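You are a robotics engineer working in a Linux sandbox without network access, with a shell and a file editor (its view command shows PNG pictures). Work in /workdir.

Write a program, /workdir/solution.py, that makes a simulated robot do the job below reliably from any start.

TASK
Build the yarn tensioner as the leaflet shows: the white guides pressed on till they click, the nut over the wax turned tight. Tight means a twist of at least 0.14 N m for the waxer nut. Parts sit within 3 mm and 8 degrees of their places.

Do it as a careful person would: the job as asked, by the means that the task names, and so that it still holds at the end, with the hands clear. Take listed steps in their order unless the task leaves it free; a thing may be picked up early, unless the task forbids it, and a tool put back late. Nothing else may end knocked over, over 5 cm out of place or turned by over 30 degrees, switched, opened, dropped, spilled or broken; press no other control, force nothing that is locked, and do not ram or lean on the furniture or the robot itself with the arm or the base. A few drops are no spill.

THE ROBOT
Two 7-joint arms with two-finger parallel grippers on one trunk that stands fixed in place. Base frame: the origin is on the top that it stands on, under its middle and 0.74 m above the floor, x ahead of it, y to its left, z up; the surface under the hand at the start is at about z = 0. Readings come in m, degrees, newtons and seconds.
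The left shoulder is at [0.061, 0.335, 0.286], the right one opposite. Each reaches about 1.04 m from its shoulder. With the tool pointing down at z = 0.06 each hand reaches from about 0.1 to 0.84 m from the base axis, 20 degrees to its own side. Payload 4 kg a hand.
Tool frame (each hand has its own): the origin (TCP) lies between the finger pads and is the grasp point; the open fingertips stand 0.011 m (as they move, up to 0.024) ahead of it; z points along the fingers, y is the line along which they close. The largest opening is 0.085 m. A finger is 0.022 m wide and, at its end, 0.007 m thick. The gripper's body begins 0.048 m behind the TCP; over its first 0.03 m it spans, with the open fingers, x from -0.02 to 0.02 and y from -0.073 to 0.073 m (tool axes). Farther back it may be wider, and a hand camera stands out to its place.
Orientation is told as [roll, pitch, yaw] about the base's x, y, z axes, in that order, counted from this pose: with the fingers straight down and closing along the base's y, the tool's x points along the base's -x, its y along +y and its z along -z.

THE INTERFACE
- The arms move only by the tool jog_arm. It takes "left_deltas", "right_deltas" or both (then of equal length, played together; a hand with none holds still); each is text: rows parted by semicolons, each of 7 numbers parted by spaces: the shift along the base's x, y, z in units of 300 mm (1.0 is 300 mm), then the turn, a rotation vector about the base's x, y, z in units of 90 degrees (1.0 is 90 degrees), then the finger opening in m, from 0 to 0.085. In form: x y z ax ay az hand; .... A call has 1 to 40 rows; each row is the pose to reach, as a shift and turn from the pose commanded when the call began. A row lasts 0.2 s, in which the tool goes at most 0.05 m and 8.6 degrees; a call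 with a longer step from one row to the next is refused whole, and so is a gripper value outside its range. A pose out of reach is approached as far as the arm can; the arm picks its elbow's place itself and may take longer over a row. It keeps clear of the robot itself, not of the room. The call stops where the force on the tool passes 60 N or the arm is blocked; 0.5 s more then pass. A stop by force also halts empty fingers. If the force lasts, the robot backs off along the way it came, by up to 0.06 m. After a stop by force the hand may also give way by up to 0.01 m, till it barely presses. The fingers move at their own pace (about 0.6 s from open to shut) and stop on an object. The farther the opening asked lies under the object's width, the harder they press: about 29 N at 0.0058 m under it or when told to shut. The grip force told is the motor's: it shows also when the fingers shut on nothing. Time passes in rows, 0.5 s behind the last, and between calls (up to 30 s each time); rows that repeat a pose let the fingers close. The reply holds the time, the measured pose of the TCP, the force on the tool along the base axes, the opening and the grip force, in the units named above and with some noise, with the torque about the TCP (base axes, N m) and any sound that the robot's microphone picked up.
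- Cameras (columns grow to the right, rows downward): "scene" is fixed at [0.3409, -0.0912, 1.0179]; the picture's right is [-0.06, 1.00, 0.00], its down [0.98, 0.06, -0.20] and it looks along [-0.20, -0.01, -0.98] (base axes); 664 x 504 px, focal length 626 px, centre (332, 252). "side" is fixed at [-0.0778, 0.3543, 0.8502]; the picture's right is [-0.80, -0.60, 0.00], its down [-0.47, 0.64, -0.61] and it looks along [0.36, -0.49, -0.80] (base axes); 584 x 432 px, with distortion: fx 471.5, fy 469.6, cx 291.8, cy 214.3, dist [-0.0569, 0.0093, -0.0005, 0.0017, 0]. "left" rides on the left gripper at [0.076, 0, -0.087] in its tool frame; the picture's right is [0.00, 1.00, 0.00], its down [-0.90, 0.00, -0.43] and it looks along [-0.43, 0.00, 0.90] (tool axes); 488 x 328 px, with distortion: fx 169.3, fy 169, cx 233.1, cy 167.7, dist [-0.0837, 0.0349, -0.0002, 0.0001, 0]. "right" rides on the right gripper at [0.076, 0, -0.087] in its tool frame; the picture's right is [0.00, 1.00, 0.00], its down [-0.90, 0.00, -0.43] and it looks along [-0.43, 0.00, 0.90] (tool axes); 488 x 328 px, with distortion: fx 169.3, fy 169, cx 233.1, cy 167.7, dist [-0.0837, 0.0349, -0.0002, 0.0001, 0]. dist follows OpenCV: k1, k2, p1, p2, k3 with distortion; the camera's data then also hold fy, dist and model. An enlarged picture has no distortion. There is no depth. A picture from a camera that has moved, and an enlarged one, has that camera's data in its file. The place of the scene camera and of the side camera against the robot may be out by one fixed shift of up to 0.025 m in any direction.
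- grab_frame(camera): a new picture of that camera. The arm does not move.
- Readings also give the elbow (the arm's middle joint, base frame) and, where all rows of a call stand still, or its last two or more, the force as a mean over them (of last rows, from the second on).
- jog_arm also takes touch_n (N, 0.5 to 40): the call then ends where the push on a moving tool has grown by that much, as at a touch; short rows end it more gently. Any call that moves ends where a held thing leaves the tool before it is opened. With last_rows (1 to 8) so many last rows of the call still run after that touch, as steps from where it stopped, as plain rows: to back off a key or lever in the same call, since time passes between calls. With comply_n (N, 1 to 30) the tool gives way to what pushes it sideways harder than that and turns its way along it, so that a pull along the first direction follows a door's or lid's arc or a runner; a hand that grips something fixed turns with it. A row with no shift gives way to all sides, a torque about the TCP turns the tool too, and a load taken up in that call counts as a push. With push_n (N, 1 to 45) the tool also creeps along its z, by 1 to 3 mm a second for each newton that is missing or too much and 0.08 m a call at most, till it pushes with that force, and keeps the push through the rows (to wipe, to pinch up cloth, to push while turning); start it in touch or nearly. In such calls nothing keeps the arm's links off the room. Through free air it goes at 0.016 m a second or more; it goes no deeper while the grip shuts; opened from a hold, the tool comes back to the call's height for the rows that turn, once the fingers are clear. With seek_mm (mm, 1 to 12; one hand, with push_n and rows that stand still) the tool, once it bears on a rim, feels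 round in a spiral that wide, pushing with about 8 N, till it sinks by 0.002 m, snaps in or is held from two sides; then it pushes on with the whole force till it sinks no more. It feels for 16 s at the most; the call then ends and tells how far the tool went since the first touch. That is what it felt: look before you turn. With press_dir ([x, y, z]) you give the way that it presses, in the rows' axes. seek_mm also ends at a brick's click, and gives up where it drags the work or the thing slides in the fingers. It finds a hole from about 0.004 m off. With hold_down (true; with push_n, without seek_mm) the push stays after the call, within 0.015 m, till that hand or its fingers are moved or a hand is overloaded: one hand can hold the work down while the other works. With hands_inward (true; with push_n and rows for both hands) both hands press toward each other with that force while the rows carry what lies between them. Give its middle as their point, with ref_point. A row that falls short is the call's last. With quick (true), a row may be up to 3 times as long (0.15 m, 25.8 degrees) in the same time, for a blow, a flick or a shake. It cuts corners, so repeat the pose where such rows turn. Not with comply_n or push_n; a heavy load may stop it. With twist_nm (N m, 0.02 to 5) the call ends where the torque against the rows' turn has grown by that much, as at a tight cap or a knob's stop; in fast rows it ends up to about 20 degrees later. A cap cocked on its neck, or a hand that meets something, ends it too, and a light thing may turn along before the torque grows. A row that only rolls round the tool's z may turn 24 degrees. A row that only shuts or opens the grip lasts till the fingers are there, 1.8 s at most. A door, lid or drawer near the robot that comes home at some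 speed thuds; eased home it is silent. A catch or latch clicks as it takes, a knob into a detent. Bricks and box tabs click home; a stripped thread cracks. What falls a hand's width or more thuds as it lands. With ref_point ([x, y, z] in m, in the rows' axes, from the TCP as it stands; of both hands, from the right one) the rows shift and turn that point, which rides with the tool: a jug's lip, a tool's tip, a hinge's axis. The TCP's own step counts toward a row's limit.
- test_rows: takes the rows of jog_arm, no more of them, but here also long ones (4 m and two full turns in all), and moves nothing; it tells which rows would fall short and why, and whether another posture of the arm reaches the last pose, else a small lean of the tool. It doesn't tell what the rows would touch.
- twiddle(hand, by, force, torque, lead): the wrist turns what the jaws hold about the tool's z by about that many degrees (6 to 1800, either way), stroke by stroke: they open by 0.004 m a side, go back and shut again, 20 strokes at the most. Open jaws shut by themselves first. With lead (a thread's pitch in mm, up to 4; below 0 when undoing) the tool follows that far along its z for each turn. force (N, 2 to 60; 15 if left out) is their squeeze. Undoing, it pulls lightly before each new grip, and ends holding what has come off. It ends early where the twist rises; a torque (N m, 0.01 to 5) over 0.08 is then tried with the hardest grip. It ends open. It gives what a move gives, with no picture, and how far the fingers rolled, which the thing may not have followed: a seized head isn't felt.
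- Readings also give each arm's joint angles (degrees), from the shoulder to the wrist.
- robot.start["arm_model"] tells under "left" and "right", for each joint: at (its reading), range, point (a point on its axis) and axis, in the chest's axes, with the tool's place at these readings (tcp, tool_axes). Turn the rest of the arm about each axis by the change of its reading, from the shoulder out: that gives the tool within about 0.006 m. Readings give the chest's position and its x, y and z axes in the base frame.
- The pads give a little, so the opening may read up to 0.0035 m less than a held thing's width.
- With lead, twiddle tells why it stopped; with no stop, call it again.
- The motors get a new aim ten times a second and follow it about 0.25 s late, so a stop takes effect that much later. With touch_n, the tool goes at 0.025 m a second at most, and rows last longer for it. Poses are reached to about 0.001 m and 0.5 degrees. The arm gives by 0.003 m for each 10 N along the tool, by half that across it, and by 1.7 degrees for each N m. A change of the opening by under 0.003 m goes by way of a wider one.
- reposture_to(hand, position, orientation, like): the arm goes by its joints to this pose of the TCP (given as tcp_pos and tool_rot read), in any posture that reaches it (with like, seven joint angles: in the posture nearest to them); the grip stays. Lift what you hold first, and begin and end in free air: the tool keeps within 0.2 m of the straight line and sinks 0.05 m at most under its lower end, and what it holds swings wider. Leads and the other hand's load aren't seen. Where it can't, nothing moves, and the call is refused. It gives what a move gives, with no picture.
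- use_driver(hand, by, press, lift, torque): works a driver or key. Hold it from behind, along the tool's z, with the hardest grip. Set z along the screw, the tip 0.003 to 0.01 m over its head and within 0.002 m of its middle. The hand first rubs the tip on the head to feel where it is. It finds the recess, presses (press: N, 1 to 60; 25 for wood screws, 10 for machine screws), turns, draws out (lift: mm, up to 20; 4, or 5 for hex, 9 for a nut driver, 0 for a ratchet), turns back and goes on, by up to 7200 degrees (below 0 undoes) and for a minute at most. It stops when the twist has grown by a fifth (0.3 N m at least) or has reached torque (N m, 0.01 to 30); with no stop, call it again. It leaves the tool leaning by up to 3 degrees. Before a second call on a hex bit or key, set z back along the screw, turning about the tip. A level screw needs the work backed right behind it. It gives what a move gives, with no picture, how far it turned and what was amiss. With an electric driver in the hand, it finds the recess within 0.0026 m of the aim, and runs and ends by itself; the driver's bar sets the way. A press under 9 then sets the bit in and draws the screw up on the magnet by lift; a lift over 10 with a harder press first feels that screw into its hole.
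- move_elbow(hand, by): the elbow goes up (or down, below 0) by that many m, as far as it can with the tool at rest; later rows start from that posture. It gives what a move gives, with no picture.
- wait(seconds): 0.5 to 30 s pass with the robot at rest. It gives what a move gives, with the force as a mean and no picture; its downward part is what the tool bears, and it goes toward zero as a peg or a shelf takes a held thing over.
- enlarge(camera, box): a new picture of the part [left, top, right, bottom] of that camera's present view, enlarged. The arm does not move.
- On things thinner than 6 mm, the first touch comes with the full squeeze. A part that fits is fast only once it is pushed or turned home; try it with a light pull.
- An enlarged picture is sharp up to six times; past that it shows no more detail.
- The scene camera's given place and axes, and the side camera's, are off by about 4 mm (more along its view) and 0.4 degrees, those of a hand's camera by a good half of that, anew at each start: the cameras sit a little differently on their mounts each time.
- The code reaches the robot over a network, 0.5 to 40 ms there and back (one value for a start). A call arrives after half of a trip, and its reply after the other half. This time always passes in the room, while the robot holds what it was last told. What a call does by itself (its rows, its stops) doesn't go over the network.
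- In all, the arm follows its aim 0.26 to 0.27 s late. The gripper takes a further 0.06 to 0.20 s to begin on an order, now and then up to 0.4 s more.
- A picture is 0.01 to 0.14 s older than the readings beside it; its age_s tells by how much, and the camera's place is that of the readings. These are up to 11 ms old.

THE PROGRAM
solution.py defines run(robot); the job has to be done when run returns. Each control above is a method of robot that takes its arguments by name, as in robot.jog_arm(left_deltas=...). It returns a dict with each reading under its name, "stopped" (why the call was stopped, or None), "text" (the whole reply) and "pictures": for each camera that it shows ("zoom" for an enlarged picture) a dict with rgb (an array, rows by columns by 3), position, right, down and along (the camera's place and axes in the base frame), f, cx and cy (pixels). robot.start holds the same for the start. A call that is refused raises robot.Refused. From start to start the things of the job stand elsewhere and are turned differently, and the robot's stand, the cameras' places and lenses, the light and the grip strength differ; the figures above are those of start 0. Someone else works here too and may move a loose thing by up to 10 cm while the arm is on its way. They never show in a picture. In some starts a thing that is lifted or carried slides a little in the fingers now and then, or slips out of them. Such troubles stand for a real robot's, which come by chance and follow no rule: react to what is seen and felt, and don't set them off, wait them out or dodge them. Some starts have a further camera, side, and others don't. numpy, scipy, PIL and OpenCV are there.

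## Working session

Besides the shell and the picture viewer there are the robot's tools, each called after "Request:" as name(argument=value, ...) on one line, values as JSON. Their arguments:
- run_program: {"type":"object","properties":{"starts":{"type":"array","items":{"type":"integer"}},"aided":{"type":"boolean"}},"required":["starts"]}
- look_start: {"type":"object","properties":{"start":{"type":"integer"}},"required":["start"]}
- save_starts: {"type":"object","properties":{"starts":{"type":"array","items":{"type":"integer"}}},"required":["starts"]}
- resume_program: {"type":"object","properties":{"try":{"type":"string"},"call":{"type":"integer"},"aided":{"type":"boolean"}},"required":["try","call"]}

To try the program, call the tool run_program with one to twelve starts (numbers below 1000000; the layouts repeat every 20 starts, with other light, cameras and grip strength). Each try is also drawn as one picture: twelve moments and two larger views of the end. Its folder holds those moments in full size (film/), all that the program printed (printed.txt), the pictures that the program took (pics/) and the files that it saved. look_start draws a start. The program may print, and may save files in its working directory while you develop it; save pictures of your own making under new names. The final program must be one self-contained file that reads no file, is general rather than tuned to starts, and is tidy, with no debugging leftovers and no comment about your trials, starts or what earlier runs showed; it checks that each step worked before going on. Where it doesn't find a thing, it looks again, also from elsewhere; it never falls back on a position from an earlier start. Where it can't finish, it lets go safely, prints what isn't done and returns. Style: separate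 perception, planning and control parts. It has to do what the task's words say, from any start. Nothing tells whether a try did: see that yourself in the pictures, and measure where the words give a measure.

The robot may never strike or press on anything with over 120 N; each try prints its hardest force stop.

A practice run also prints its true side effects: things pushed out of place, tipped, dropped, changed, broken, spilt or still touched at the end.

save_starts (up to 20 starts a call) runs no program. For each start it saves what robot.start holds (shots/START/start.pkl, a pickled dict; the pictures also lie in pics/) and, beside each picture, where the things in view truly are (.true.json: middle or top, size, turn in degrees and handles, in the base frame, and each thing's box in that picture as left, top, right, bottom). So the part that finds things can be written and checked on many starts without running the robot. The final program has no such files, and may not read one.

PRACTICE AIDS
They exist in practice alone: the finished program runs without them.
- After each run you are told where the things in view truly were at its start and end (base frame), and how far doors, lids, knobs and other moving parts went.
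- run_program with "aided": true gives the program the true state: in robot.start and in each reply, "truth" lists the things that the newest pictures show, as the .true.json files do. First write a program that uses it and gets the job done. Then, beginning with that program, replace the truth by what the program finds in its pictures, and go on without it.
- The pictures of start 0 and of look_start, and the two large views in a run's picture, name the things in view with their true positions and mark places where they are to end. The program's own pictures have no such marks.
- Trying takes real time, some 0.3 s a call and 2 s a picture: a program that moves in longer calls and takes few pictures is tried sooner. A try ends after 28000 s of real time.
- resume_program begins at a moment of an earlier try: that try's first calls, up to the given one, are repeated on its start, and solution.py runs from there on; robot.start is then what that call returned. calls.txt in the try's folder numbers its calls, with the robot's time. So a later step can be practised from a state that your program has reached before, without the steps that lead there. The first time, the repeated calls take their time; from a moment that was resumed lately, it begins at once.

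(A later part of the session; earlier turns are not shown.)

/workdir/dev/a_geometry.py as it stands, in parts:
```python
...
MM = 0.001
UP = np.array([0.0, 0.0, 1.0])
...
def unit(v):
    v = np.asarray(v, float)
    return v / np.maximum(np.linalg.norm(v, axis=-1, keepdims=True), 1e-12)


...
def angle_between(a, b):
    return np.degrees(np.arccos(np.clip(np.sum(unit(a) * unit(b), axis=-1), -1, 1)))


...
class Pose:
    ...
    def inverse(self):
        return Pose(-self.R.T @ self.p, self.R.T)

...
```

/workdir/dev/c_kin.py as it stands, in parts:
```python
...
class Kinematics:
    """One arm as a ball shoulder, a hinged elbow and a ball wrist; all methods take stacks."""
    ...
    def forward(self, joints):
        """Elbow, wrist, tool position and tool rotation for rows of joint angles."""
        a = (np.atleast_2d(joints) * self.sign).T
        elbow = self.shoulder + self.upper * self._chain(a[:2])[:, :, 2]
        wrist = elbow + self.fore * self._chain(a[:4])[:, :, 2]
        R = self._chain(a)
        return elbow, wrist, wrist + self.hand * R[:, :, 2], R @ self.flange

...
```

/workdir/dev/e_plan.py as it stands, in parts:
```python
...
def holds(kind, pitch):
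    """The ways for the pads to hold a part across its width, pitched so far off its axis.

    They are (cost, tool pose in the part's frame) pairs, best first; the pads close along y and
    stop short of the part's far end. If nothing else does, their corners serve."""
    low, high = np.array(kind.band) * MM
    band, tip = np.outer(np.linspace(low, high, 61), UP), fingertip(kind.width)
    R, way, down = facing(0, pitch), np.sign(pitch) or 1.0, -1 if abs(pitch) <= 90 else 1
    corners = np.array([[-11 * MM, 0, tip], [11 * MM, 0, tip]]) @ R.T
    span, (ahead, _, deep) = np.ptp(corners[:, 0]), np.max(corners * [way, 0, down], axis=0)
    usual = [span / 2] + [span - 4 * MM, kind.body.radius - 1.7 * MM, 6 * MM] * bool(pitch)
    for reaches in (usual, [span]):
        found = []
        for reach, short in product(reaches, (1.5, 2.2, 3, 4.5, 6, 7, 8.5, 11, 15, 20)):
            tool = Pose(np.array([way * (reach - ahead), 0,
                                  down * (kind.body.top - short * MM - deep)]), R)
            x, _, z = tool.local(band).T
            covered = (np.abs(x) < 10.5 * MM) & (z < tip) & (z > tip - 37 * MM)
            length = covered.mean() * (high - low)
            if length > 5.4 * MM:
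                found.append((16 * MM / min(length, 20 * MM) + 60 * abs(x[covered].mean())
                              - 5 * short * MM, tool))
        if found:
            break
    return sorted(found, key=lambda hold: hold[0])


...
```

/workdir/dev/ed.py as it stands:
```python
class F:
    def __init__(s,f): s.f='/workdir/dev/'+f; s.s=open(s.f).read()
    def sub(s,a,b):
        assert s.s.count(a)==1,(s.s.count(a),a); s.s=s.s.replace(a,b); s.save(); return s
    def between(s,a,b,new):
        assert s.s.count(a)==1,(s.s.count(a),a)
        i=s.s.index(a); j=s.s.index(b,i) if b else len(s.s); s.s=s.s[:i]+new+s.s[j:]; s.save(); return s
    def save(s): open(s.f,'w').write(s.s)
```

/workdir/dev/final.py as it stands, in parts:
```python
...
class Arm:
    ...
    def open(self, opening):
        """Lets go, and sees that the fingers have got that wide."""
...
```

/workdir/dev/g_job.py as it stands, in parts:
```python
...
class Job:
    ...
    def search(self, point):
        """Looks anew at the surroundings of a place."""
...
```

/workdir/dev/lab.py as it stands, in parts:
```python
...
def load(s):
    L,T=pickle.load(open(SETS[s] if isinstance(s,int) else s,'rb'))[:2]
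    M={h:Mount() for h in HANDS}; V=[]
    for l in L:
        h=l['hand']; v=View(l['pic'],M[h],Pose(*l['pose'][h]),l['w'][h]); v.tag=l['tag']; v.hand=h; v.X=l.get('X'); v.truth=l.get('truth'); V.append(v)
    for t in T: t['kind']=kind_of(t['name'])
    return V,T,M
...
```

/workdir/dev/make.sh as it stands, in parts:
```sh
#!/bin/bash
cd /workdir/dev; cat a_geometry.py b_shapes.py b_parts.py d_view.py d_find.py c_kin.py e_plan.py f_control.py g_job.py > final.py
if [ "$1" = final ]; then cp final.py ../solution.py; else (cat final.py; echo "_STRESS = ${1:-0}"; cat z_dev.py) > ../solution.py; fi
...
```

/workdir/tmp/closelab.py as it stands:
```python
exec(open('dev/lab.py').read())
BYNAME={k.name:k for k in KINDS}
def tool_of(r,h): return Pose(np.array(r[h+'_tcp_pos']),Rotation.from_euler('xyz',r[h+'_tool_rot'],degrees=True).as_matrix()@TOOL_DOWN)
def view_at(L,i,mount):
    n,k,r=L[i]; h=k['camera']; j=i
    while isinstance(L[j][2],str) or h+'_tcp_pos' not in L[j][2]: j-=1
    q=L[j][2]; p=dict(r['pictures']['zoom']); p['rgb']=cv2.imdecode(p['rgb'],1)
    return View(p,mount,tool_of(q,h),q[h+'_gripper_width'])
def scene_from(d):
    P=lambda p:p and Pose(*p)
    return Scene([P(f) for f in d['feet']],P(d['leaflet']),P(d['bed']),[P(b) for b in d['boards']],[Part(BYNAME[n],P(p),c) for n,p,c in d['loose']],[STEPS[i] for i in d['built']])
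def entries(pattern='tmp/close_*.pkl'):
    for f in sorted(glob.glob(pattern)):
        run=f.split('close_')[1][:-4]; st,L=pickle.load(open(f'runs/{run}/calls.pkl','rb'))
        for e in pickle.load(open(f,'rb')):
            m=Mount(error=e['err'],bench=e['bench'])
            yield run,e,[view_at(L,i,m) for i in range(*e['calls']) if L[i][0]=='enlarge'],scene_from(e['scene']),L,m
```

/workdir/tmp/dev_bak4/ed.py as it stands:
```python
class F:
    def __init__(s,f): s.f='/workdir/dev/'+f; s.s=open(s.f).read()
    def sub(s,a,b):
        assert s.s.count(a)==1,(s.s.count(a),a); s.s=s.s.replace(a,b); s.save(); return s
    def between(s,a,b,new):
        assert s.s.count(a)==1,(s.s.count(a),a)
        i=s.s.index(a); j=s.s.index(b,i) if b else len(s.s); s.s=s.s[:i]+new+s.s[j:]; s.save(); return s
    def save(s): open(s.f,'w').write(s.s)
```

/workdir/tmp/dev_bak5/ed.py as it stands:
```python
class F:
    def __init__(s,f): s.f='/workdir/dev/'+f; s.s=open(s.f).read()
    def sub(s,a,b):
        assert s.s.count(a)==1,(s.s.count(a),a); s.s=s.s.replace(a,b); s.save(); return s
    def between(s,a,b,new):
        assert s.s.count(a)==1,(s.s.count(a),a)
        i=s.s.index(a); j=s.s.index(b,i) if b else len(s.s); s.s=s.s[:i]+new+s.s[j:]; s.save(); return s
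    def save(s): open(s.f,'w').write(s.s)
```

```bash
cd /workdir; python - <<'E'
import sys; sys.path.insert(0,'dev')
from ed import F
f=F('e_plan.py')
f.sub("for reaches in (usual, [span]):","for reaches in (usual, [span, span - 2.7 * MM]):")
E
export OMP_NUM_THREADS=1; timeout 570 python tmp/t67.py 7 1;  timeout 400 python tmp/t67.py 10 12; tail -n +18 tmp/o1.txt
```

```text
7 nut flip [ 244. -343.    7.] | l p135 t45/45->90 82s | l p60 t30/60->0 39s | FIT l p0 c4.3 12s
10 wax side [ 157. -142.   19.] | FIT l p45 c6.4 22s
11 guide side [464.  39.   9.] | r p105 t15/15->90 41s | FIT r p60 c6.2 2s
12 red side [284.  73.  11.] | FIT r p60 c7.8 7s
13 nut side [ 251. -329.   13.] | lE p90 t0/0->90 36s | FIT l p45 c11.2 3s
14 disc side [260.  29.  29.] | l p60 t30/30->90 22s | FIT l p45 c6.7 1s
15 nut side [228. -81.  13.] | l p105 t15/15->90 25s | r p60 t30/60->0 15s | FIT r p0 c2.9 5s
16 cup flip [415. 257.   5.] | r p148 t32/32->180 39s | r p135 t45/45->90 16s | l p45 t45/45->90 25s | FIT r p32 c6.6 2s
17 wax side [ 168. -112.   19.] | l p60 t30/60->0 49s | FIT l p0 c1.6 0s
18 nut flip [312.  80.   7.] | r p135 t45/45->90 76s | FIT r p45 c8.5 1s
013_start50 leaf 3 boards [2, 7] bed 3 1 [0] [0.31, 0.44] loose 10 min 0.42 miss ['red', 'cover']
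013_start52 leaf 10 boards [1, 1] bed 3 0 [0] [0.38, 0.61] loose 11 min 0.38 miss []
013_start53 leaf 3 boards [3, 1] bed 3 0 [0] [0.35, 0.63, 0.22, 0.25] loose 11 min 0.35 miss ['nut']
013_start54 leaf 3 boards [0, 3] bed 1 0 [0] [0.39, 0.71, 0.1, 0.09] loose 11 min 0.39 miss []
013_start55 leaf 6 boards [2, 1] bed 3 0 [0] [0.7, 0.43, 0.14, 0.19] loose 11 min 0.49 miss []
013_start56 leaf 2 boards [4, 3] bed 6 1 [0] [0.36, 0.6] loose 11 min 0.43 miss []
013_start59 leaf 1 boards [588, 0] bed 1 0 [0] [0.41, 0.72, 0.19, 0.25] loose 11 min 0.58 miss []
014_start100 leaf 5 boards [3, 2] bed 3 1 [0] [0.33, 0.57] loose 11 min 0.54 miss []
```

```bash
cd /workdir; grep "DROP\|> fill\|! \|= look_closely\|= plan_relay\|= plan_fitting T\|set_down\|find_on_post\|> check" runs/014_start109/log.txt | sed 's/ g<.* goal/ goal/' | cut -c1-170 | sed -n 18,75p; cat runs/014_start109/printed.txt | cut -c1-150 | head -20
```

```text
 441.2 #192  > fill  the steel disc on the outer post
 447.7 #196   = look_closely steel disc<[164.9 -43.    2.7] z[-0.    0.01  1.  ] x0.3>c0.68 (4s)
 447.7 #196   = plan_fitting T(left p0 goal<[292.2  51.5  42.5] z[ 0.  0. -1.] x-89.7> c2.3) 
 480.1 #215   > check  the steel disc on the outer post
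 484.3 #220    = find_on_post steel disc<[294.1  52.   22. ] z[ 0. -0.  1.] x-89.7>c0.77 
 484.3 #220  > fill  the steel disc on the middle post
 493.6 #224   = look_closely steel disc<[194.5 321.4  13. ] z[-0.  0.  1.] x0.0>c0.71 (4s)
 493.6 #224   = plan_fitting T(right p0 goal<[294.1 -13.   41.8] z[-0.  0. -1.] x-44.7> c3.3) 
 526.0 #237   DROP the steel disc on the middle post <[294.3 -12.8 128.5] z[ 0.23  0.35 -0.91] x-43.6>
 567.9 #253   = look_closely steel disc<[295.2  51.7  22.9] z[-0. -0.  1.] x-0.0>c0.48 (3s)
 567.9 #253    = plan_fitting T(right p0 goal<[294.1 -13.   41.8] z[-0.  0. -1.] x-44.7> c2.3) 
 567.9 #253    = plan_relay T(right p0 goal<[400.    0.   23.8] z[ 0.  0. -1.] x30.0> c2.2) (11s)
 603.0 #262    > set_down  [<[400.    0.    4.9] z[0. 0. 1.] x30.0>]
 626.6 #273   = look_closely steel disc<[399.7   0.4   2.6] z[-0.01  0.    1.  ] x0.3>c0.72 
 626.6 #273   = plan_fitting T(right p0 goal<[294.1 -13.   41.8] z[-0.  0. -1.] x-44.7> c2.3) 
 656.3 #292   > check  the steel disc on the middle post
 659.4 #296    = find_on_post steel disc<[294.8 -12.2  23.3] z[0.   0.01 1.  ] x-90.2>c0.81 
 659.4 #296  > fill  the brass cup on the outer post
 668.3 #300   = look_closely brass cup<[264.1 171.2   3.3] z[ 0. -0.  1.] x0.0>c0.76 (5s)
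 668.3 #300   = plan_fitting T(right p0 goal<[295.   52.5  52.9] z[-0.  0. -1.] x-45.2> c2.5) 
 688.9 #311   DROP the brass cup on the outer post <[263.9 170.9 110. ] z[-0.09  0.12 -0.99] x-29.8>
 721.3 #326   = look_closely brass cup<[261.9 174.4   2.9] z[0. 0. 1.] x-0.0>c0.72 (4s)
 721.3 #326   = plan_fitting T(right p0 goal<[295.   52.5  52.9] z[-0.  0. -1.] x-45.2> c2.5) 
 754.8 #346   > check  the brass cup on the outer post
 757.9 #350    = find_on_post brass cup<[294.4  52.6  30.7] z[-0. -0.  1.] x-90.2>c0.77 
 757.9 #350   = plan_fitting T(right p0 goal<[294.7  52.6  55.9] z[ 0.  0. -1.] x-45.2> c3.0) 
 792.0 #370   > check  the brass cup on the outer post
 795.5 #374    = find_on_post brass cup<[295.2  52.7  29.8] z[ 0.   -0.01  1.  ] x-90.2>c0.73 
 795.5 #374   = plan_fitting T(right p0 goal<[295.3  52.5  55.3] z[ 0.  0. -1.] x-45.2> c3.0) 
 825.4 #393   > check  the brass cup on the outer post
 829.4 #397    = find_on_post brass cup<[295.1  51.8  30.3] z[-0. -0.  1.] x-90.2>c0.73 
 829.4 #397    = plan_fitting T(right p0 goal<[295.2  52.3  52.4] z[-0. -0. -1.] x-45.2> c2.0) 
 829.4 #397    = plan_relay T(right p0 goal<[400.    0.   26.8] z[ 0.  0. -1.] x30.0> c2.9) (14s)
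 857.3 #406    > set_down  [<[400.    0.    4.9] z[0. 0. 1.] x30.0>]
 874.1 #412   > check  the brass cup on the outer post
 877.2 #416    = find_on_post None 
 881.7 #419    = find_on_post None 
 889.4 #423   = look_closely brass cup<[400.    0.2   2.9] z[0. 0. 1.] x-0.0>c0.76 (5s)
 889.4 #423   = plan_fitting T(right p0 goal<[295.   52.3  52.8] z[-0. -0. -1.] x-45.1> c2.0) 
 922.3 #442   > check  the brass cup on the outer post
 925.4 #446    = find_on_post brass cup<[295.1  52.8  30.7] z[-0. -0.  1.] x-90.2>c0.78 
 925.4 #446   = plan_fitting T(right p0 goal<[294.8  52.4  56.1] z[-0. -0. -1.] x-45.2> c3.0) 
 959.0 #466   > check  the brass cup on the outer post
 964.5 #471    = find_on_post brass cup<[295.4  52.8  30. ] z[ 0. -0.  1.] x-90.2>c0.70 
 964.5 #471   = plan_fitting T(right p0 goal<[295.4  52.5  55.3] z[-0.  0. -1.] x-45.2> c3.0) 
 998.3 #491   > check  the brass cup on the outer post
1001.3 #495    = find_on_post brass cup<[294.2  52.2  30.2] z[ 0. -0.  1.] x-90.2>c0.78 
1001.3 #495    = plan_fitting T(right p0 goal<[294.7  52.5  52.8] z[ 0. -0. -1.] x-45.2> c2.0) 
1001.3 #495    = plan_relay T(right p0 goal<[400.    0.   26.8] z[ 0.  0. -1.] x30.0> c2.9) (11s)
1030.9 #505    > set_down  [<[400.    0.    4.9] z[0. 0. 1.] x30.0>]
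1044.1 #510   > check  the brass cup on the outer post
1047.2 #514    = find_on_post None 
1050.6 #517    = find_on_post None 
1057.9 #521   = look_closely brass cup<[399.5  -0.6   2.9] z[0. 0. 1.] x90.4>c0.73 (4s)
1057.9 #521   = plan_fitting T(right p0 goal<[295.   52.6  52.2] z[-0.   -0.01 -1.  ] x-45.0> c2.0) 
1091.0 #541   > check  the brass cup on the outer post
1094.0 #545    = find_on_post brass cup<[294.6  52.4  30.3] z[ 0. -0.  1.] x-90.1>c0.76 
1094.0 #545   = plan_fitting T(right p0 goal<[294.7  52.4  55.7] z[ 0. -0. -1.] x-45.1> c3.0) 
Trouble with the porcelain guide on the pin by the outer post: dropped on purpose.
Trouble with the steel disc on the middle post: dropped on purpose.
Trouble with the brass cup on the outer post: dropped on purpose.
FAILED the brass cup on the outer post did not go on in 12 tries
Trouble with the blue weight on the middle post: dropped on purpose.
Trouble with the wax cover on the square post: dropped on purpose.
Trouble with the waxer nut on the waxer's stud: dropped on purpose.
Not done: the brass cup on the outer post.
Not done: the red weight on the outer post.
built 9 real 4743 cpu 626
```

```bash
cd /workdir; grep -n "find_boards" runs/013_start59/log.txt | cut -c1-200; grep -n -A45 "DROP the waxer nut" runs/014_start113/log.txt | cut -c1-190 | grep -v "   \. "; cat tmp/t44.py; tail -n +26 tmp/o1.txt
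```

```text
4:  53.1 #43   = find_boards [<[358.4 285.9  -0. ] z[-0. -0.  1.] x84.3> <[ 351.6 -303.    -0.1] z[-0.   -0.01  1.  ] x84.8>] 
432:1420.3 #604   DROP the waxer nut on the waxer's stud <[ 264.5 -261.6  138.7] z[ 0.32 -0.64 -0.7 ] x66.5>
433-1421.2 #605   > recover 
434-1422.3 #606   > search  [ 265.  -261.1  139.5]
435-1435.6 #613    = find_parts  (5s)
436-1435.6 #613      loose 
437-              waxer nut<[ 280.8 -267.7   27.4] z[-0.83  0.23  0.51] x-15.5>c0.40 
438-   doubt ['[ 317.3 -233.9   26.9]', '[ 367.8 -229.4   25.3]']
439-1435.6 #613   > look_closely  [ 280.8 -267.7   27.4]
440-1461.3 #621   > search  [ 280.8 -267.7   27.4]
441-1476.6 #627    = find_parts  (5s)
442-1476.6 #627      loose 
443-              waxer nut<[ 281.  -267.6   27.9] z[-0.84  0.22  0.49] x-15.0>c0.41 
444-   doubt ['[ 329.9 -235.7   28.1]']
445-1476.6 #627   > look_closely  [ 281.  -267.6   27.9]
446-1494.0 #632       posture right (np.float64(0.06127015936530959), np.float64(42.9)) [-20.5  12.7 -42.9 140.1  16.5  31.5 124.2] [[ 17.32   8.57  -0.   141.14  -0.01  30.28 142.7 ]]
447-1500.2 #635   > look_closely  [ 329.9 -235.7   28.1]
448-1509.8 #639   > search_bench 
449-1583.4 #677    = find_boards [<[365.   81.4  -0. ] z[-0.01 -0.    1.  ] x90.0> <[ 355.7 -523.6   -0. ] z[-0.01 -0.    1.  ] x85.4>] 
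450-1583.4 #677    = find_bed <[ 314.1 -265.9   -0.7] z[ 0. -0.  1.] x-174.8> (4s)
451-1583.4 #677    = find_parts  (8s)
452-1583.4 #677      loose 
453-              waxer nut<[ 281.5 -267.6   28.5] z[-0.84  0.24  0.49] x-15.5>c0.38 
454-   doubt ['[ 367.5 -232.7   27.5]', '[ 313.6 -224.6   21.6]']
455-1583.4 #677   > look_closely  [ 281.5 -267.6   28.5]
456-1610.1 #682       posture right (np.float64(0.05645744909001547), np.float64(41.699999999999996)) [-19.6  12.5 -41.7 140.4  16.5  31.  124.4] [[ 17.18   8.67  -0.   141.34   0.03  29.98 
457-1616.3 #685   > look_closely  [ 367.5 -232.7   27.5]
458-1626.2 #689   > look_closely  [ 313.6 -224.6   21.6]
459-1633.3 #693   > search_bench 
460-1681.8 #717       posture left (np.float64(0.09776374585656143), np.float64(44.054344748634605)) [-31.  -19.1  26.5  95.2   8.4 101.9 -17.3] [[-75.05 -15.06  -0.    94.55  -0.03 100.52  
461-1707.5 #733    = find_boards [<[365.3  81.4  -0. ] z[-0.01 -0.    1.  ] x90.0> <[ 355.6 -523.6   -0. ] z[-0.01 -0.    1.  ] x85.5>] 
462-1707.5 #733    = find_bed <[ 314.  -265.7   -0.8] z[ 0. -0.  1.] x-174.8> (5s)
463-1707.5 #733    = find_parts  (8s)
464-1707.5 #733      loose 
465-              waxer nut<[ 281.4 -267.5   28.2] z[-0.83  0.24  0.5 ] x-15.8>c0.37 
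466-   doubt ['[ 371.1 -230.2   24.4]', '[ 314.8 -222.9   26.6]']
467-1707.5 #733   > look_closely  [ 281.4 -267.5   28.2]
468-1741.6 #741   > look_closely  [ 371.1 -230.2   24.4]
469-1752.1 #745   > look_closely  [ 314.8 -222.9   26.6]
470-1760.0 #749   > recover 
471-1763.2 #751   > look_closely  [ 371.1 -230.2   24.4]
472-1769.0 #755   > look_closely  [ 314.8 -222.9   26.6]
473-1776.1 #759   > search_bench 
474-1782.8 #761       posture right (np.float64(0.10134776029029957), np.float64(45.055191451360486)) [-30.  -19.5  26.6  95.3   8.8 102.1 -17.8] [[-75.06 -15.07   0.    94.55  -0.01 100.53 
475-1819.7 #780       posture left (np.float64(0.10483580422980142), np.float64(46.354524209985236)) [-28.6 -19.4  27.2  95.4   9.  101.7 -18.7] [[-74.95 -15.05  -0.    94.55  -0.01 100.49  
476-1846.5 #796    = find_boards [<[365.3  81.3  -0. ] z[-0.01 -0.    1.  ] x90.0> <[ 355.6 -523.5   -0. ] z[-0.01 -0.    1.  ] x85.5>] 
477-1846.5 #796    = find_bed None 
"""pictures of a run between two calls: RUN from to"""
exec(open('dev/lab.py').read())
st,L=pickle.load(open(f'runs/{sys.argv[1]}/calls.pkl','rb')); ims=[]
for a in sys.argv[2:]:
  lo,hi=map(int,(a+'-'+a).split('-')[:2])
  for i in range(lo,hi+1):
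    n,k,r=L[i]
    if n=='enlarge':
        im=cv2.imdecode(r['pictures']['zoom']['rgb'],1); im=cv2.resize(im,(600,403)); cv2.putText(im,str(i),(5,20),0,.7,(255,0,0),2); ims.append(im)
mont(ims,2 if len(ims)<7 else 3,'tmp/a.png',1 if len(ims)<7 else .75)
```

```bash
cd /workdir; grep -A400 "DROP the wax roll" runs/014_start110/log.txt | cut -c1-170 | grep -v "posture\|find_boards\|find_bed\|loose \|find_parts" | head -42;  python - <<'E'
import pickle,numpy as np
st,L=pickle.load(open('runs/014_start110/calls.pkl','rb'))
last=None
for i,(n,k,r) in enumerate(L):
    if i>900 and not isinstance(r,str):
        for t in r.get('truth') or []:
            if t['name'].startswith('wax roll'):
                c=tuple(np.round(t['centre'],2))
                if c!=last: print(i,c,t['tilt']); last=c
E
tail -n +26 tmp/o1.txt
```

```text
2356.6 #904   DROP the wax roll on the square post <[248.4 -55.6 140.5] z[-0.44  0.05 -0.9 ] x0.4>
2357.5 #905   > recover 
2358.7 #906   > search  [249.2 -56.1 140.6]
              blue weight<[325.9 157.3  12.5] z[-0. -0.  1.] x-0.0>c0.60 
              waxer nut<[330.8  57.6   8.4] z[ 0. -0.  1.] x0.0>c0.60 
              wax cover<[318.5  -8.5   6.1] z[-0.  0.  1.] x0.0>c0.70 
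              steel disc<[ 350.4 -100.4    7.8] z[ 0.  0. -1.] x-90.2>c0.00 
              brass cup<[280.1  99.7  22.1] z[0. 0. 1.] x-0.0>c0.53 
   doubt []
2369.2 #913   > search_bench 
              wax cover<[318.3  -8.7   5.5] z[-0.03  0.    1.  ] x90.3>c0.72 
              blue weight<[325.7 157.3  12.5] z[-0.  0.  1.] x0.0>c0.64 
              steel disc<[ 352.5 -101.4    3. ] z[-0.  0.  1.] x0.0>c0.63 
              waxer nut<[330.6  57.4   8.2] z[ 0. -0.  1.] x0.0>c0.61 
              brass cup<[280.2 100.   21.5] z[ 0. -0.  1.] x0.0>c0.42 
   doubt ['[ 636.5 -544.4   18.9]', '[ 624.1 -206.9   19.7]', '[ 641.7 -366.    17.5]', '[ 641.7 -302.4   17.8]']
2446.9 #950   > look_closely  [ 636.5 -544.4   18.9]
2488.7 #955   > look_closely  [ 624.1 -206.9   19.7]
2506.6 #961   > look_closely  [ 641.7 -366.    17.5]
2520.6 #970   > look_closely  [ 641.7 -302.4   17.8]
2537.8 #979   > search_bench 
              wax cover<[318.3  -8.5   5.9] z[-0. -0.  1.] x-0.0>c0.72 
              blue weight<[325.6 157.1  12.8] z[-0.  0.  1.] x0.0>c0.64 
              waxer nut<[330.   57.5   8.5] z[0.09 0.01 1.  ] x90.3>c0.63 
              steel disc<[ 352.4 -101.3    3. ] z[-0.  0.  1.] x0.0>c0.61 
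              brass cup<[280.2  99.9  21.4] z[ 0. -0.  1.] x0.0>c0.42 
   doubt ['[ 641.8 -434.8   16.7]', '[ 641.2 -269.6   19.3]', '[ 641.3 -357.6   18.7]', '[79.6  1.2 18.2]']
2613.2 #1014  > look_closely  [ 641.8 -434.8   16.7]
2656.1 #1023  > look_closely  [ 641.2 -269.6   19.3]
2677.0 #1033  > look_closely  [ 641.3 -357.6   18.7]
2709.7 #1043  > look_closely  [79.6  1.2 18.2]
2728.9 #1048  > look_closely  [ 623.1 -203.4   19.7]
2743.3 #1053  > look_closely  [628.7 667.6  17.4]
2782.0 #1066  > recover 
2788.8 #1068  > look_closely  [ 641.8 -434.8   16.7]
2813.0 #1077  > look_closely  [ 641.2 -269.6   19.3]
2832.4 #1087  > search_bench 
              wax cover<[318.3  -8.5   5.5] z[-0. -0.  1.] x-0.0>c0.73 
              blue weight<[325.8 157.3  12.5] z[-0.  0.  1.] x0.0>c0.65 
              waxer nut<[330.6  57.6   8.1] z[ 0. -0.  1.] x0.0>c0.63 
              steel disc<[ 352.5 -101.3    2.6] z[-0.  0.  1.] x0.0>c0.61 
              brass cup<[280.2  99.9  21.3] z[-0.01 -0.03  1.  ] x89.8>c0.43 
014_start101 leaf 7 boards [4, 4] bed 5 1 [0] [0.39, 0.63, 0.24, 0.31] loose 11 min 0.52 miss []
```

```bash
cd /workdir; grep -A400 "DROP the wax roll" runs/014_start103/log.txt | cut -c1-260 | grep -v "find_boards\|find_bed\|loose \|find_parts\|doubt" | head -40; grep -n "find_leaflet" runs/014_start103/log.txt
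```

```text
2128.4 #893   DROP the wax roll on the square post <[ 323.4 -136.2  132.8] z[-0.67 -0.56 -0.49] x-47.1>
2129.4 #894   > recover 
2129.4 #895       . jog_arm {} [ 322.8 -136.   131.4] F [0.0, 0.4, -0.3] M [0.01, -0.01, -0.01] R [60.4, -5.1, 132.9] [0.27, -0.35, 0.16] w 0.0601 0.0  thud, thud 
2130.8 #895   > search  [ 322.9 -136.   131.5]
              waxer nut<[ 155.7 -423.9   10.6] z[-0. -0.  1.] x-0.0>c0.75 
              wax cover<[ 489.1 -261.7   17.2] z[-0.  0.  1.] x0.0>c0.67 
              blue weight<[240.2 239.6  23.4] z[0. 0. 1.] x-0.0>c0.60 
              steel disc<[200.3  50.1   7.4] z[ 0.  0. -1.] x-179.8>c0.00 
              brass cup<[449.7  -0.8   4.9] z[ 0. -0.  1.] x0.0>c0.61 
2145.8 #903   > search_bench 
              waxer nut<[ 155.6 -424.     9.9] z[-0. -0.  1.] x-0.0>c0.74 
              brass cup<[448.4   1.3   5.4] z[-0. -0.  1.] x-0.0>c0.71 
              wax cover<[ 489.  -261.7   17. ] z[-0.03  0.01  1.  ] x89.6>c0.67 
              blue weight<[240.3 239.9  23.4] z[-0. -0.  1.] x-0.0>c0.58 
              steel disc<[ 539.3 -346.    20.5] z[-0.98  0.01  0.18] x-0.6>c0.53 
2216.8 #938   > look_closely  [200.8  49.7  -1.9]
2269.5 #947   = look_closely steel disc<[200.7  49.    6.6] z[-0. -0. -1.] x-0.0>c0.54 (16s)
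2269.5 #947   > look_closely  [ 744.  -294.7   18. ]
2269.5 #948       . jog_arm {} [ 713.3 -387.4  111.3] F [-3.0, -0.4, 1.0] M [-0.03, -0.03, -0.07] R [17.0, 57.4, -134.5]  w 0.0852 0.1 stopped in row 32 (right hand): the arm was blocked (upper arm on something outside); the commanded pose is no  
2292.3 #948    ! look_closely the right arm did not get where it was sent
2292.3 #948   > recover 
2294.5 #950   > look_closely  [200.8  49.7  -1.9]
2321.6 #959   = look_closely steel disc<[200.7  49.    6.8] z[-0.  0. -1.] x0.0>c0.54 (16s)
2321.6 #959   > look_closely  [ 744.  -294.7   18. ]
2321.6 #960       . jog_arm {} [ 712.1 -370.9  151.1] F [-0.2, 0.0, 0.2] M [0.0, 0.0, 0.02] R [17.7, 58.7, -134.4]  w 0.0852 0.0 stopped in row 31 (right hand): the arm was blocked (upper arm on something outside); the commanded pose is no  
2341.4 #960    ! look_closely the right arm did not get where it was sent
2341.4 #960   > recover 
2342.2 #961   > look_closely  [200.8  49.7  -1.9]
2366.3 #970   = look_closely steel disc<[200.8  49.    6.8] z[-0.  0. -1.] x0.0>c0.53 (14s)
2366.3 #970   > look_closely  [ 744.  -294.7   18. ]
2366.3 #971       . jog_arm {} [ 713.2 -380.5  211.1] F [0.6, -0.2, -0.4] M [-0.04, -0.02, -0.03] R [18.4, 61.1, -133.7]  w 0.0852 0.0 stopped in row 32 (right hand): the arm was blocked (upper arm on something outside); the commanded pose is no  
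2386.9 #971    ! look_closely the right arm did not get where it was sent
2386.9 #971   > recover 
2387.7 #972   > look_closely  [200.8  49.7  -1.9]
2411.7 #980   = look_closely steel disc<[200.8  48.9   6.8] z[-0.  0. -1.] x0.0>c0.56 (14s)
2411.7 #980   > look_closely  [ 744.  -294.7   18. ]
2411.7 #981       . jog_arm {} [ 713.  -363.8  285.3] F [0.3, 0.1, 0.0] M [0.03, 0.0, 0.0] R [19.0, 64.9, -133.3]  w 0.0852 0.1 stopped in row 33 (right hand): the arm was blocked (upper arm on something outside); the commanded pose is no  
2434.4 #981    ! look_closely the right arm did not get where it was sent
2434.4 #981   > recover 
2435.2 #982   > look_closely  [200.8  49.7  -1.9]
3:  29.1 #22   = find_leaflet <[552.8 -38.4   0. ] z[0. 0. 1.] x-92.0> (5s)
```

```bash
cd /workdir; python - <<'E'
import os; os.environ['PARTS']='a_geometry b_shapes b_parts d_view d_find c_kin e_plan'
exec(open('tmp/closelab.py').read())
st,L=pickle.load(open('runs/014_start103/calls.pkl','rb'))
K=Kinematics(st['arm_model']['right'],st['chest position'])
for i in (945,946,947,948,959,970,980):
    n,k,r=L[i]
    if n=='jog_arm':
        P=tool_of(r,'right'); q=K.inverse(P.p,P.R); print(i,P.p,P.axis,r['right_elbow'],r['right_joint angles'],q,K.forward(q)[0],K.forward(q)[1], (r['stopped'] or '')[:60])
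E
tail -n +27 tmp/o1.txt
```

```text
945 [0.21 0.02 0.1 ] [-0.04  0.26 -0.97] [0.1296, -0.1798, 0.6736] [66.5, 22.9, 9.9, 129.5, -40.7, 21.5, -100.3] [[  59.03   22.94    0.    129.16  -31.16   19.02 -110.17]] [[ 0.14 -0.19  0.67]] [[ 0.22 -0.06  0.4 ]] 
947 [ 0.71 -0.39  0.11] [ 0.77  0.37 -0.52] [0.2804, -0.6317, 0.4768] [-53.0, 63.3, -49.4, 105.1, 37.8, -13.1, 35.6] [[-22.53  49.7   -0.   106.42  63.71 -45.35 -14.47]] [[ 0.36 -0.45  0.56]] [[ 0.47 -0.5   0.27]] stopped in row 32 (right hand): the arm was blocked (upper a
948 [ 0.71 -0.39  0.11] [ 0.77  0.37 -0.52] [0.2804, -0.6317, 0.4768] [-53.0, 63.3, -49.4, 105.1, 37.7, -13.2, 35.6] [[-22.52  49.7   -0.   106.43  63.69 -45.35 -14.46]] [[ 0.36 -0.45  0.56]] [[ 0.47 -0.5   0.27]] 
959 [ 0.71 -0.37  0.15] [ 0.79  0.37 -0.49] [0.2684, -0.6261, 0.5051] [-53.1, 59.3, -52.3, 107.4, 29.5, -13.2, 40.0] [[-20.77  44.69   0.   108.65  62.95 -44.48 -16.92]] [[ 0.34 -0.44  0.59]] [[ 0.47 -0.49  0.3 ]] stopped in row 31 (right hand): the arm was blocked (upper a
970 [ 0.71 -0.38  0.21] [ 0.8   0.38 -0.46] [0.2313, -0.6331, 0.5186] [-58.6, 56.9, -60.5, 106.0, 29.4, -6.8, 39.0] [[-22.63  38.78  -0.   107.36  70.27 -44.67 -26.29]] [[ 0.3  -0.43  0.61]] [[ 0.46 -0.5   0.35]] stopped in row 32 (right hand): the arm was blocked (upper a
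980 [ 0.71 -0.36  0.29] [ 0.82  0.4  -0.4 ] [0.21, -0.6264, 0.548] [-61.2, 52.2, -67.3, 105.5, 30.7, -3.9, 32.3] [[-21.59  31.47  -0.   107.04  73.62 -44.72 -35.27]] [[ 0.26 -0.41  0.64]] [[ 0.46 -0.49  0.41]] stopped in row 33 (right hand): the arm was blocked (upper a
```

```bash
cd /workdir; grep -c "blocked" runs/01[134]_*/log.txt | grep -v ":0"; grep -h "blocked" runs/01[34]_*/log.txt | grep -o "blocked ([^)]*)" | sort | uniq -c; cat > tmp/t69.py <<'E'
import os; os.environ['PARTS']='a_geometry b_shapes b_parts d_view d_find c_kin e_plan'
exec(open('tmp/closelab.py').read())
import re
for d in sorted(glob.glob('runs/01[34]_*')):
    st,L=pickle.load(open(d+'/calls.pkl','rb')); ly=float(re.search(r'find_leaflet <\[ *[-\d.]+ +([-\d.]+)',open(d+'/log.txt').read()).group(1))/1e3
    E=np.array([r['right_elbow'] for n,k,r in L if not isinstance(r,str) and 'right_elbow' in r][8:])
    print(d[5:],'wall %.3f'%(ly-.63),'elbow gaps',np.sort(E[:,1]-ly+.63)[[0,3,10,30]].round(3))
E
python tmp/t69.py;  tail -n +27 tmp/o1.txt
```

```text
runs/011_start22/log.txt:1
runs/014_start103/log.txt:5
runs/014_start110/log.txt:7
     12 blocked (upper arm on something outside)
013_start41 wall -0.651 elbow gaps [0.17 0.18 0.27 0.37]
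013_start43 wall -0.660 elbow gaps [0.18 0.2  0.3  0.37]
013_start44 wall -0.679 elbow gaps [0.27 0.28 0.33 0.37]
013_start45 wall -0.645 elbow gaps [0.25 0.3  0.3  0.32]
013_start48 wall -0.769 elbow gaps [0.22 0.24 0.28 0.39]
013_start50 wall -0.568 elbow gaps [0.18 0.21 0.21 0.23]
013_start52 wall -0.656 elbow gaps [0.19 0.22 0.3  0.36]
013_start53 wall -0.823 elbow gaps [0.39 0.42 0.44 0.45]
013_start54 wall -0.794 elbow gaps [0.31 0.32 0.38 0.46]
013_start55 wall -0.462 elbow gaps [0.05 0.08 0.08 0.08]
013_start56 wall -0.642 elbow gaps [0.27 0.3  0.32 0.32]
013_start59 wall -0.641 elbow gaps [0.25 0.26 0.3  0.34]
014_start100 wall -0.679 elbow gaps [0.15 0.18 0.31 0.36]
014_start101 wall -0.652 elbow gaps [0.11 0.11 0.22 0.34]
014_start102 wall -0.698 elbow gaps [0.14 0.16 0.23 0.35]
014_start103 wall -0.668 elbow gaps [0.04 0.04 0.04 0.23]
014_start106 wall -0.720 elbow gaps [0.19 0.21 0.25 0.29]
014_start107 wall -0.800 elbow gaps [0.23 0.26 0.31 0.43]
014_start109 wall -0.631 elbow gaps [0.24 0.26 0.27 0.3 ]
014_start110 wall -0.577 elbow gaps [-0.01 -0.01  0.01  0.03]
014_start111 wall -0.692 elbow gaps [0.3  0.34 0.39 0.42]
014_start113 wall -0.828 elbow gaps [0.34 0.35 0.36 0.38]
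014_start117 wall -0.572 elbow gaps [0.11 0.2  0.2  0.2 ]Traceback (most recent call last):
  File "/workdir/tmp/t69.py", line 7, in <module>
    print(d[5:],'wall %.3f'%(ly-.63),'elbow gaps',np.sort(E[:,1]-ly+.63)[[0,3,10,30]].round(3))
                                                  ~~~~~~~~~~~~~~~~~~~~~~^^^^^^^^^^^^^
IndexError: index 30 is out of bounds for axis 0 with size 30
```

```bash
cd /workdir; sed -n 56,70p dev/c_kin.py; cat > tmp/t69.py <<'E'
import os; os.environ['PARTS']='a_geometry b_shapes b_parts d_view d_find c_kin e_plan'
exec(open('tmp/closelab.py').read())
R=[]
for d in sorted(glob.glob('runs/01[34]_*')):
    st,L=pickle.load(open(d+'/calls.pkl','rb'))
    K=Kinematics(st['arm_model']['right'],st['chest position'])
    rs=[r for n,k,r in L[6:] if n=='jog_arm' and 'right_deltas' in k and not isinstance(r,str)]
    P=[tool_of(r,'right') for r in rs]; q=K.inverse([p.p for p in P],[p.R for p in P]); e,w,_,_=K.forward(q)
    E=np.array([r['right_elbow'] for r in rs]); ax=unit(w-K.shoulder)
    perp=lambda v:(v-K.shoulder)-ax*np.sum((v-K.shoulder)*ax,1,keepdims=True)
    a,b=perp(e),perp(E); sw=np.degrees(np.arctan2(np.sum(np.cross(a,b)*ax,1),np.sum(a*b,1)))
    R.append(np.column_stack([q,sw,E[:,1]-e[:,1],[angle_between(p.axis,-UP) for p in P]]))
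R=np.concatenate(R); R=R[np.isfinite(R).all(1)]; np.save('tmp/sw.npy',R)
for lo,hi in ((-90,-60),(-60,-40),(-40,-20),(-20,-5),(-5,5),(5,20),(20,40),(40,60),(60,90)):
  for s in (1,-1):
    m=(R[:,4]>lo)&(R[:,4]<=hi)&(R[:,5]*s>0)
    if m.sum(): print(lo,hi,'a6',s,m.sum(),'swivel pct',np.percentile(R[m,7],[0,2,25,50,75,98,100]).round(0),'dy',np.percentile(R[m,8],[0,2,50]).round(2))
E
python tmp/t69.py;  tail -n +27 tmp/o1.txt
```

```text
        """Joint angles with the elbow up, swung out by swivel; NaN where out of reach."""
        p, R = np.reshape(p, (-1, 3)), np.reshape(R, (-1, 3, 3))
        span = p - self.hand * R[:, :, 2] - self.shoulder
        length, along = np.linalg.norm(span, axis=1), unit(span)
        bend = (length ** 2 - self.upper ** 2 - self.fore ** 2) / (2 * self.upper * self.fore)
        lift = np.arccos(np.clip((self.upper ** 2 + length ** 2 - self.fore ** 2)
                                 / (2 * self.upper * length), -1, 1))[:, None]
        above = unit(UP - along * along[:, 2:])
        swing = np.reshape(np.radians(swivel), (-1, 1))
        out = np.cos(swing) * above + np.sin(swing) * np.cross(along, above)
        upper = np.cos(lift) * along + np.sin(lift) * out
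        a1, a2 = self._aim(upper, along)
        fore = np.einsum("nij,ni->nj", self._chain([a1, a2]), span - self.upper * upper)
        a3 = np.degrees(np.arctan2(fore[:, 1], fore[:, 0]))
        a4 = np.degrees(np.arccos(np.clip(bend, -1, 1)))
-90 -60 a6 1 20 swivel pct [-12. -11.  -9.  -3.  16.  40.  40.] dy [-0.19 -0.19  0.01]
-90 -60 a6 -1 4 swivel pct [-49. -47. -21.  -9.  -0.  16.  18.] dy [-0.09 -0.08  0.02]
-60 -40 a6 1 166 swivel pct [-25. -15.  -8.  -2.   9.  29.  57.] dy [-0.25 -0.1   0.01]
-60 -40 a6 -1 51 swivel pct [-30. -25. -16. -11.   1.   6.   9.] dy [-0.05 -0.03  0.02]
-40 -20 a6 1 480 swivel pct [-27. -14.  -6.  -2.   4.  24.  61.] dy [-0.24 -0.07  0.01]
-40 -20 a6 -1 59 swivel pct [-24. -24. -12.  -8.  -1.   9.  36.] dy [-0.18 -0.05  0.03]
-20 -5 a6 1 420 swivel pct [-27. -15.  -4.   1.   7.  19.  31.] dy [-0.1  -0.06 -0.  ]
-20 -5 a6 -1 8 swivel pct [-20. -20.  -8.  -1.   1.   2.   2.] dy [-0.01 -0.01  0.  ]
-5 5 a6 1 4243 swivel pct [-49. -15.  -4.   2.   9.  27.  56.] dy [-0.16 -0.08 -0.01]
-5 5 a6 -1 3 swivel pct [-4. -3.  2.  8. 14. 19. 19.] dy [-0.09 -0.09 -0.01]
5 20 a6 1 856 swivel pct [-35.  -9.   5.  10.  12.  17.  28.] dy [-0.09 -0.04 -0.02]
5 20 a6 -1 4 swivel pct [-3. -2.  4. 21. 36. 36. 36.] dy [-0.18 -0.18 -0.11]
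20 40 a6 1 258 swivel pct [-37. -14.   7.  11.  13.  16.  21.] dy [-0.08 -0.05 -0.02]
20 40 a6 -1 56 swivel pct [-18. -10.   5.  11.  18.  40.  40.] dy [-0.2  -0.2  -0.06]
40 60 a6 1 83 swivel pct [-35. -24.  -5.   9.  13.  14.  15.] dy [-0.08 -0.04 -0.03]
40 60 a6 -1 47 swivel pct [-25. -12.   6.  12.  16.  32.  32.] dy [-0.16 -0.16 -0.05]
60 90 a6 1 1 swivel pct [-17. -17. -17. -17. -17. -17. -17.] dy [0.09 0.09 0.09]
60 90 a6 -1 32 swivel pct [-8. -8.  1. 13. 44. 50. 50.] dy [-0.22 -0.22 -0.05]
014_start102 leaf 4 boards [2, 2] bed 3 0 [0] [0.72, 0.41] loose 11 min 0.41 miss []
```

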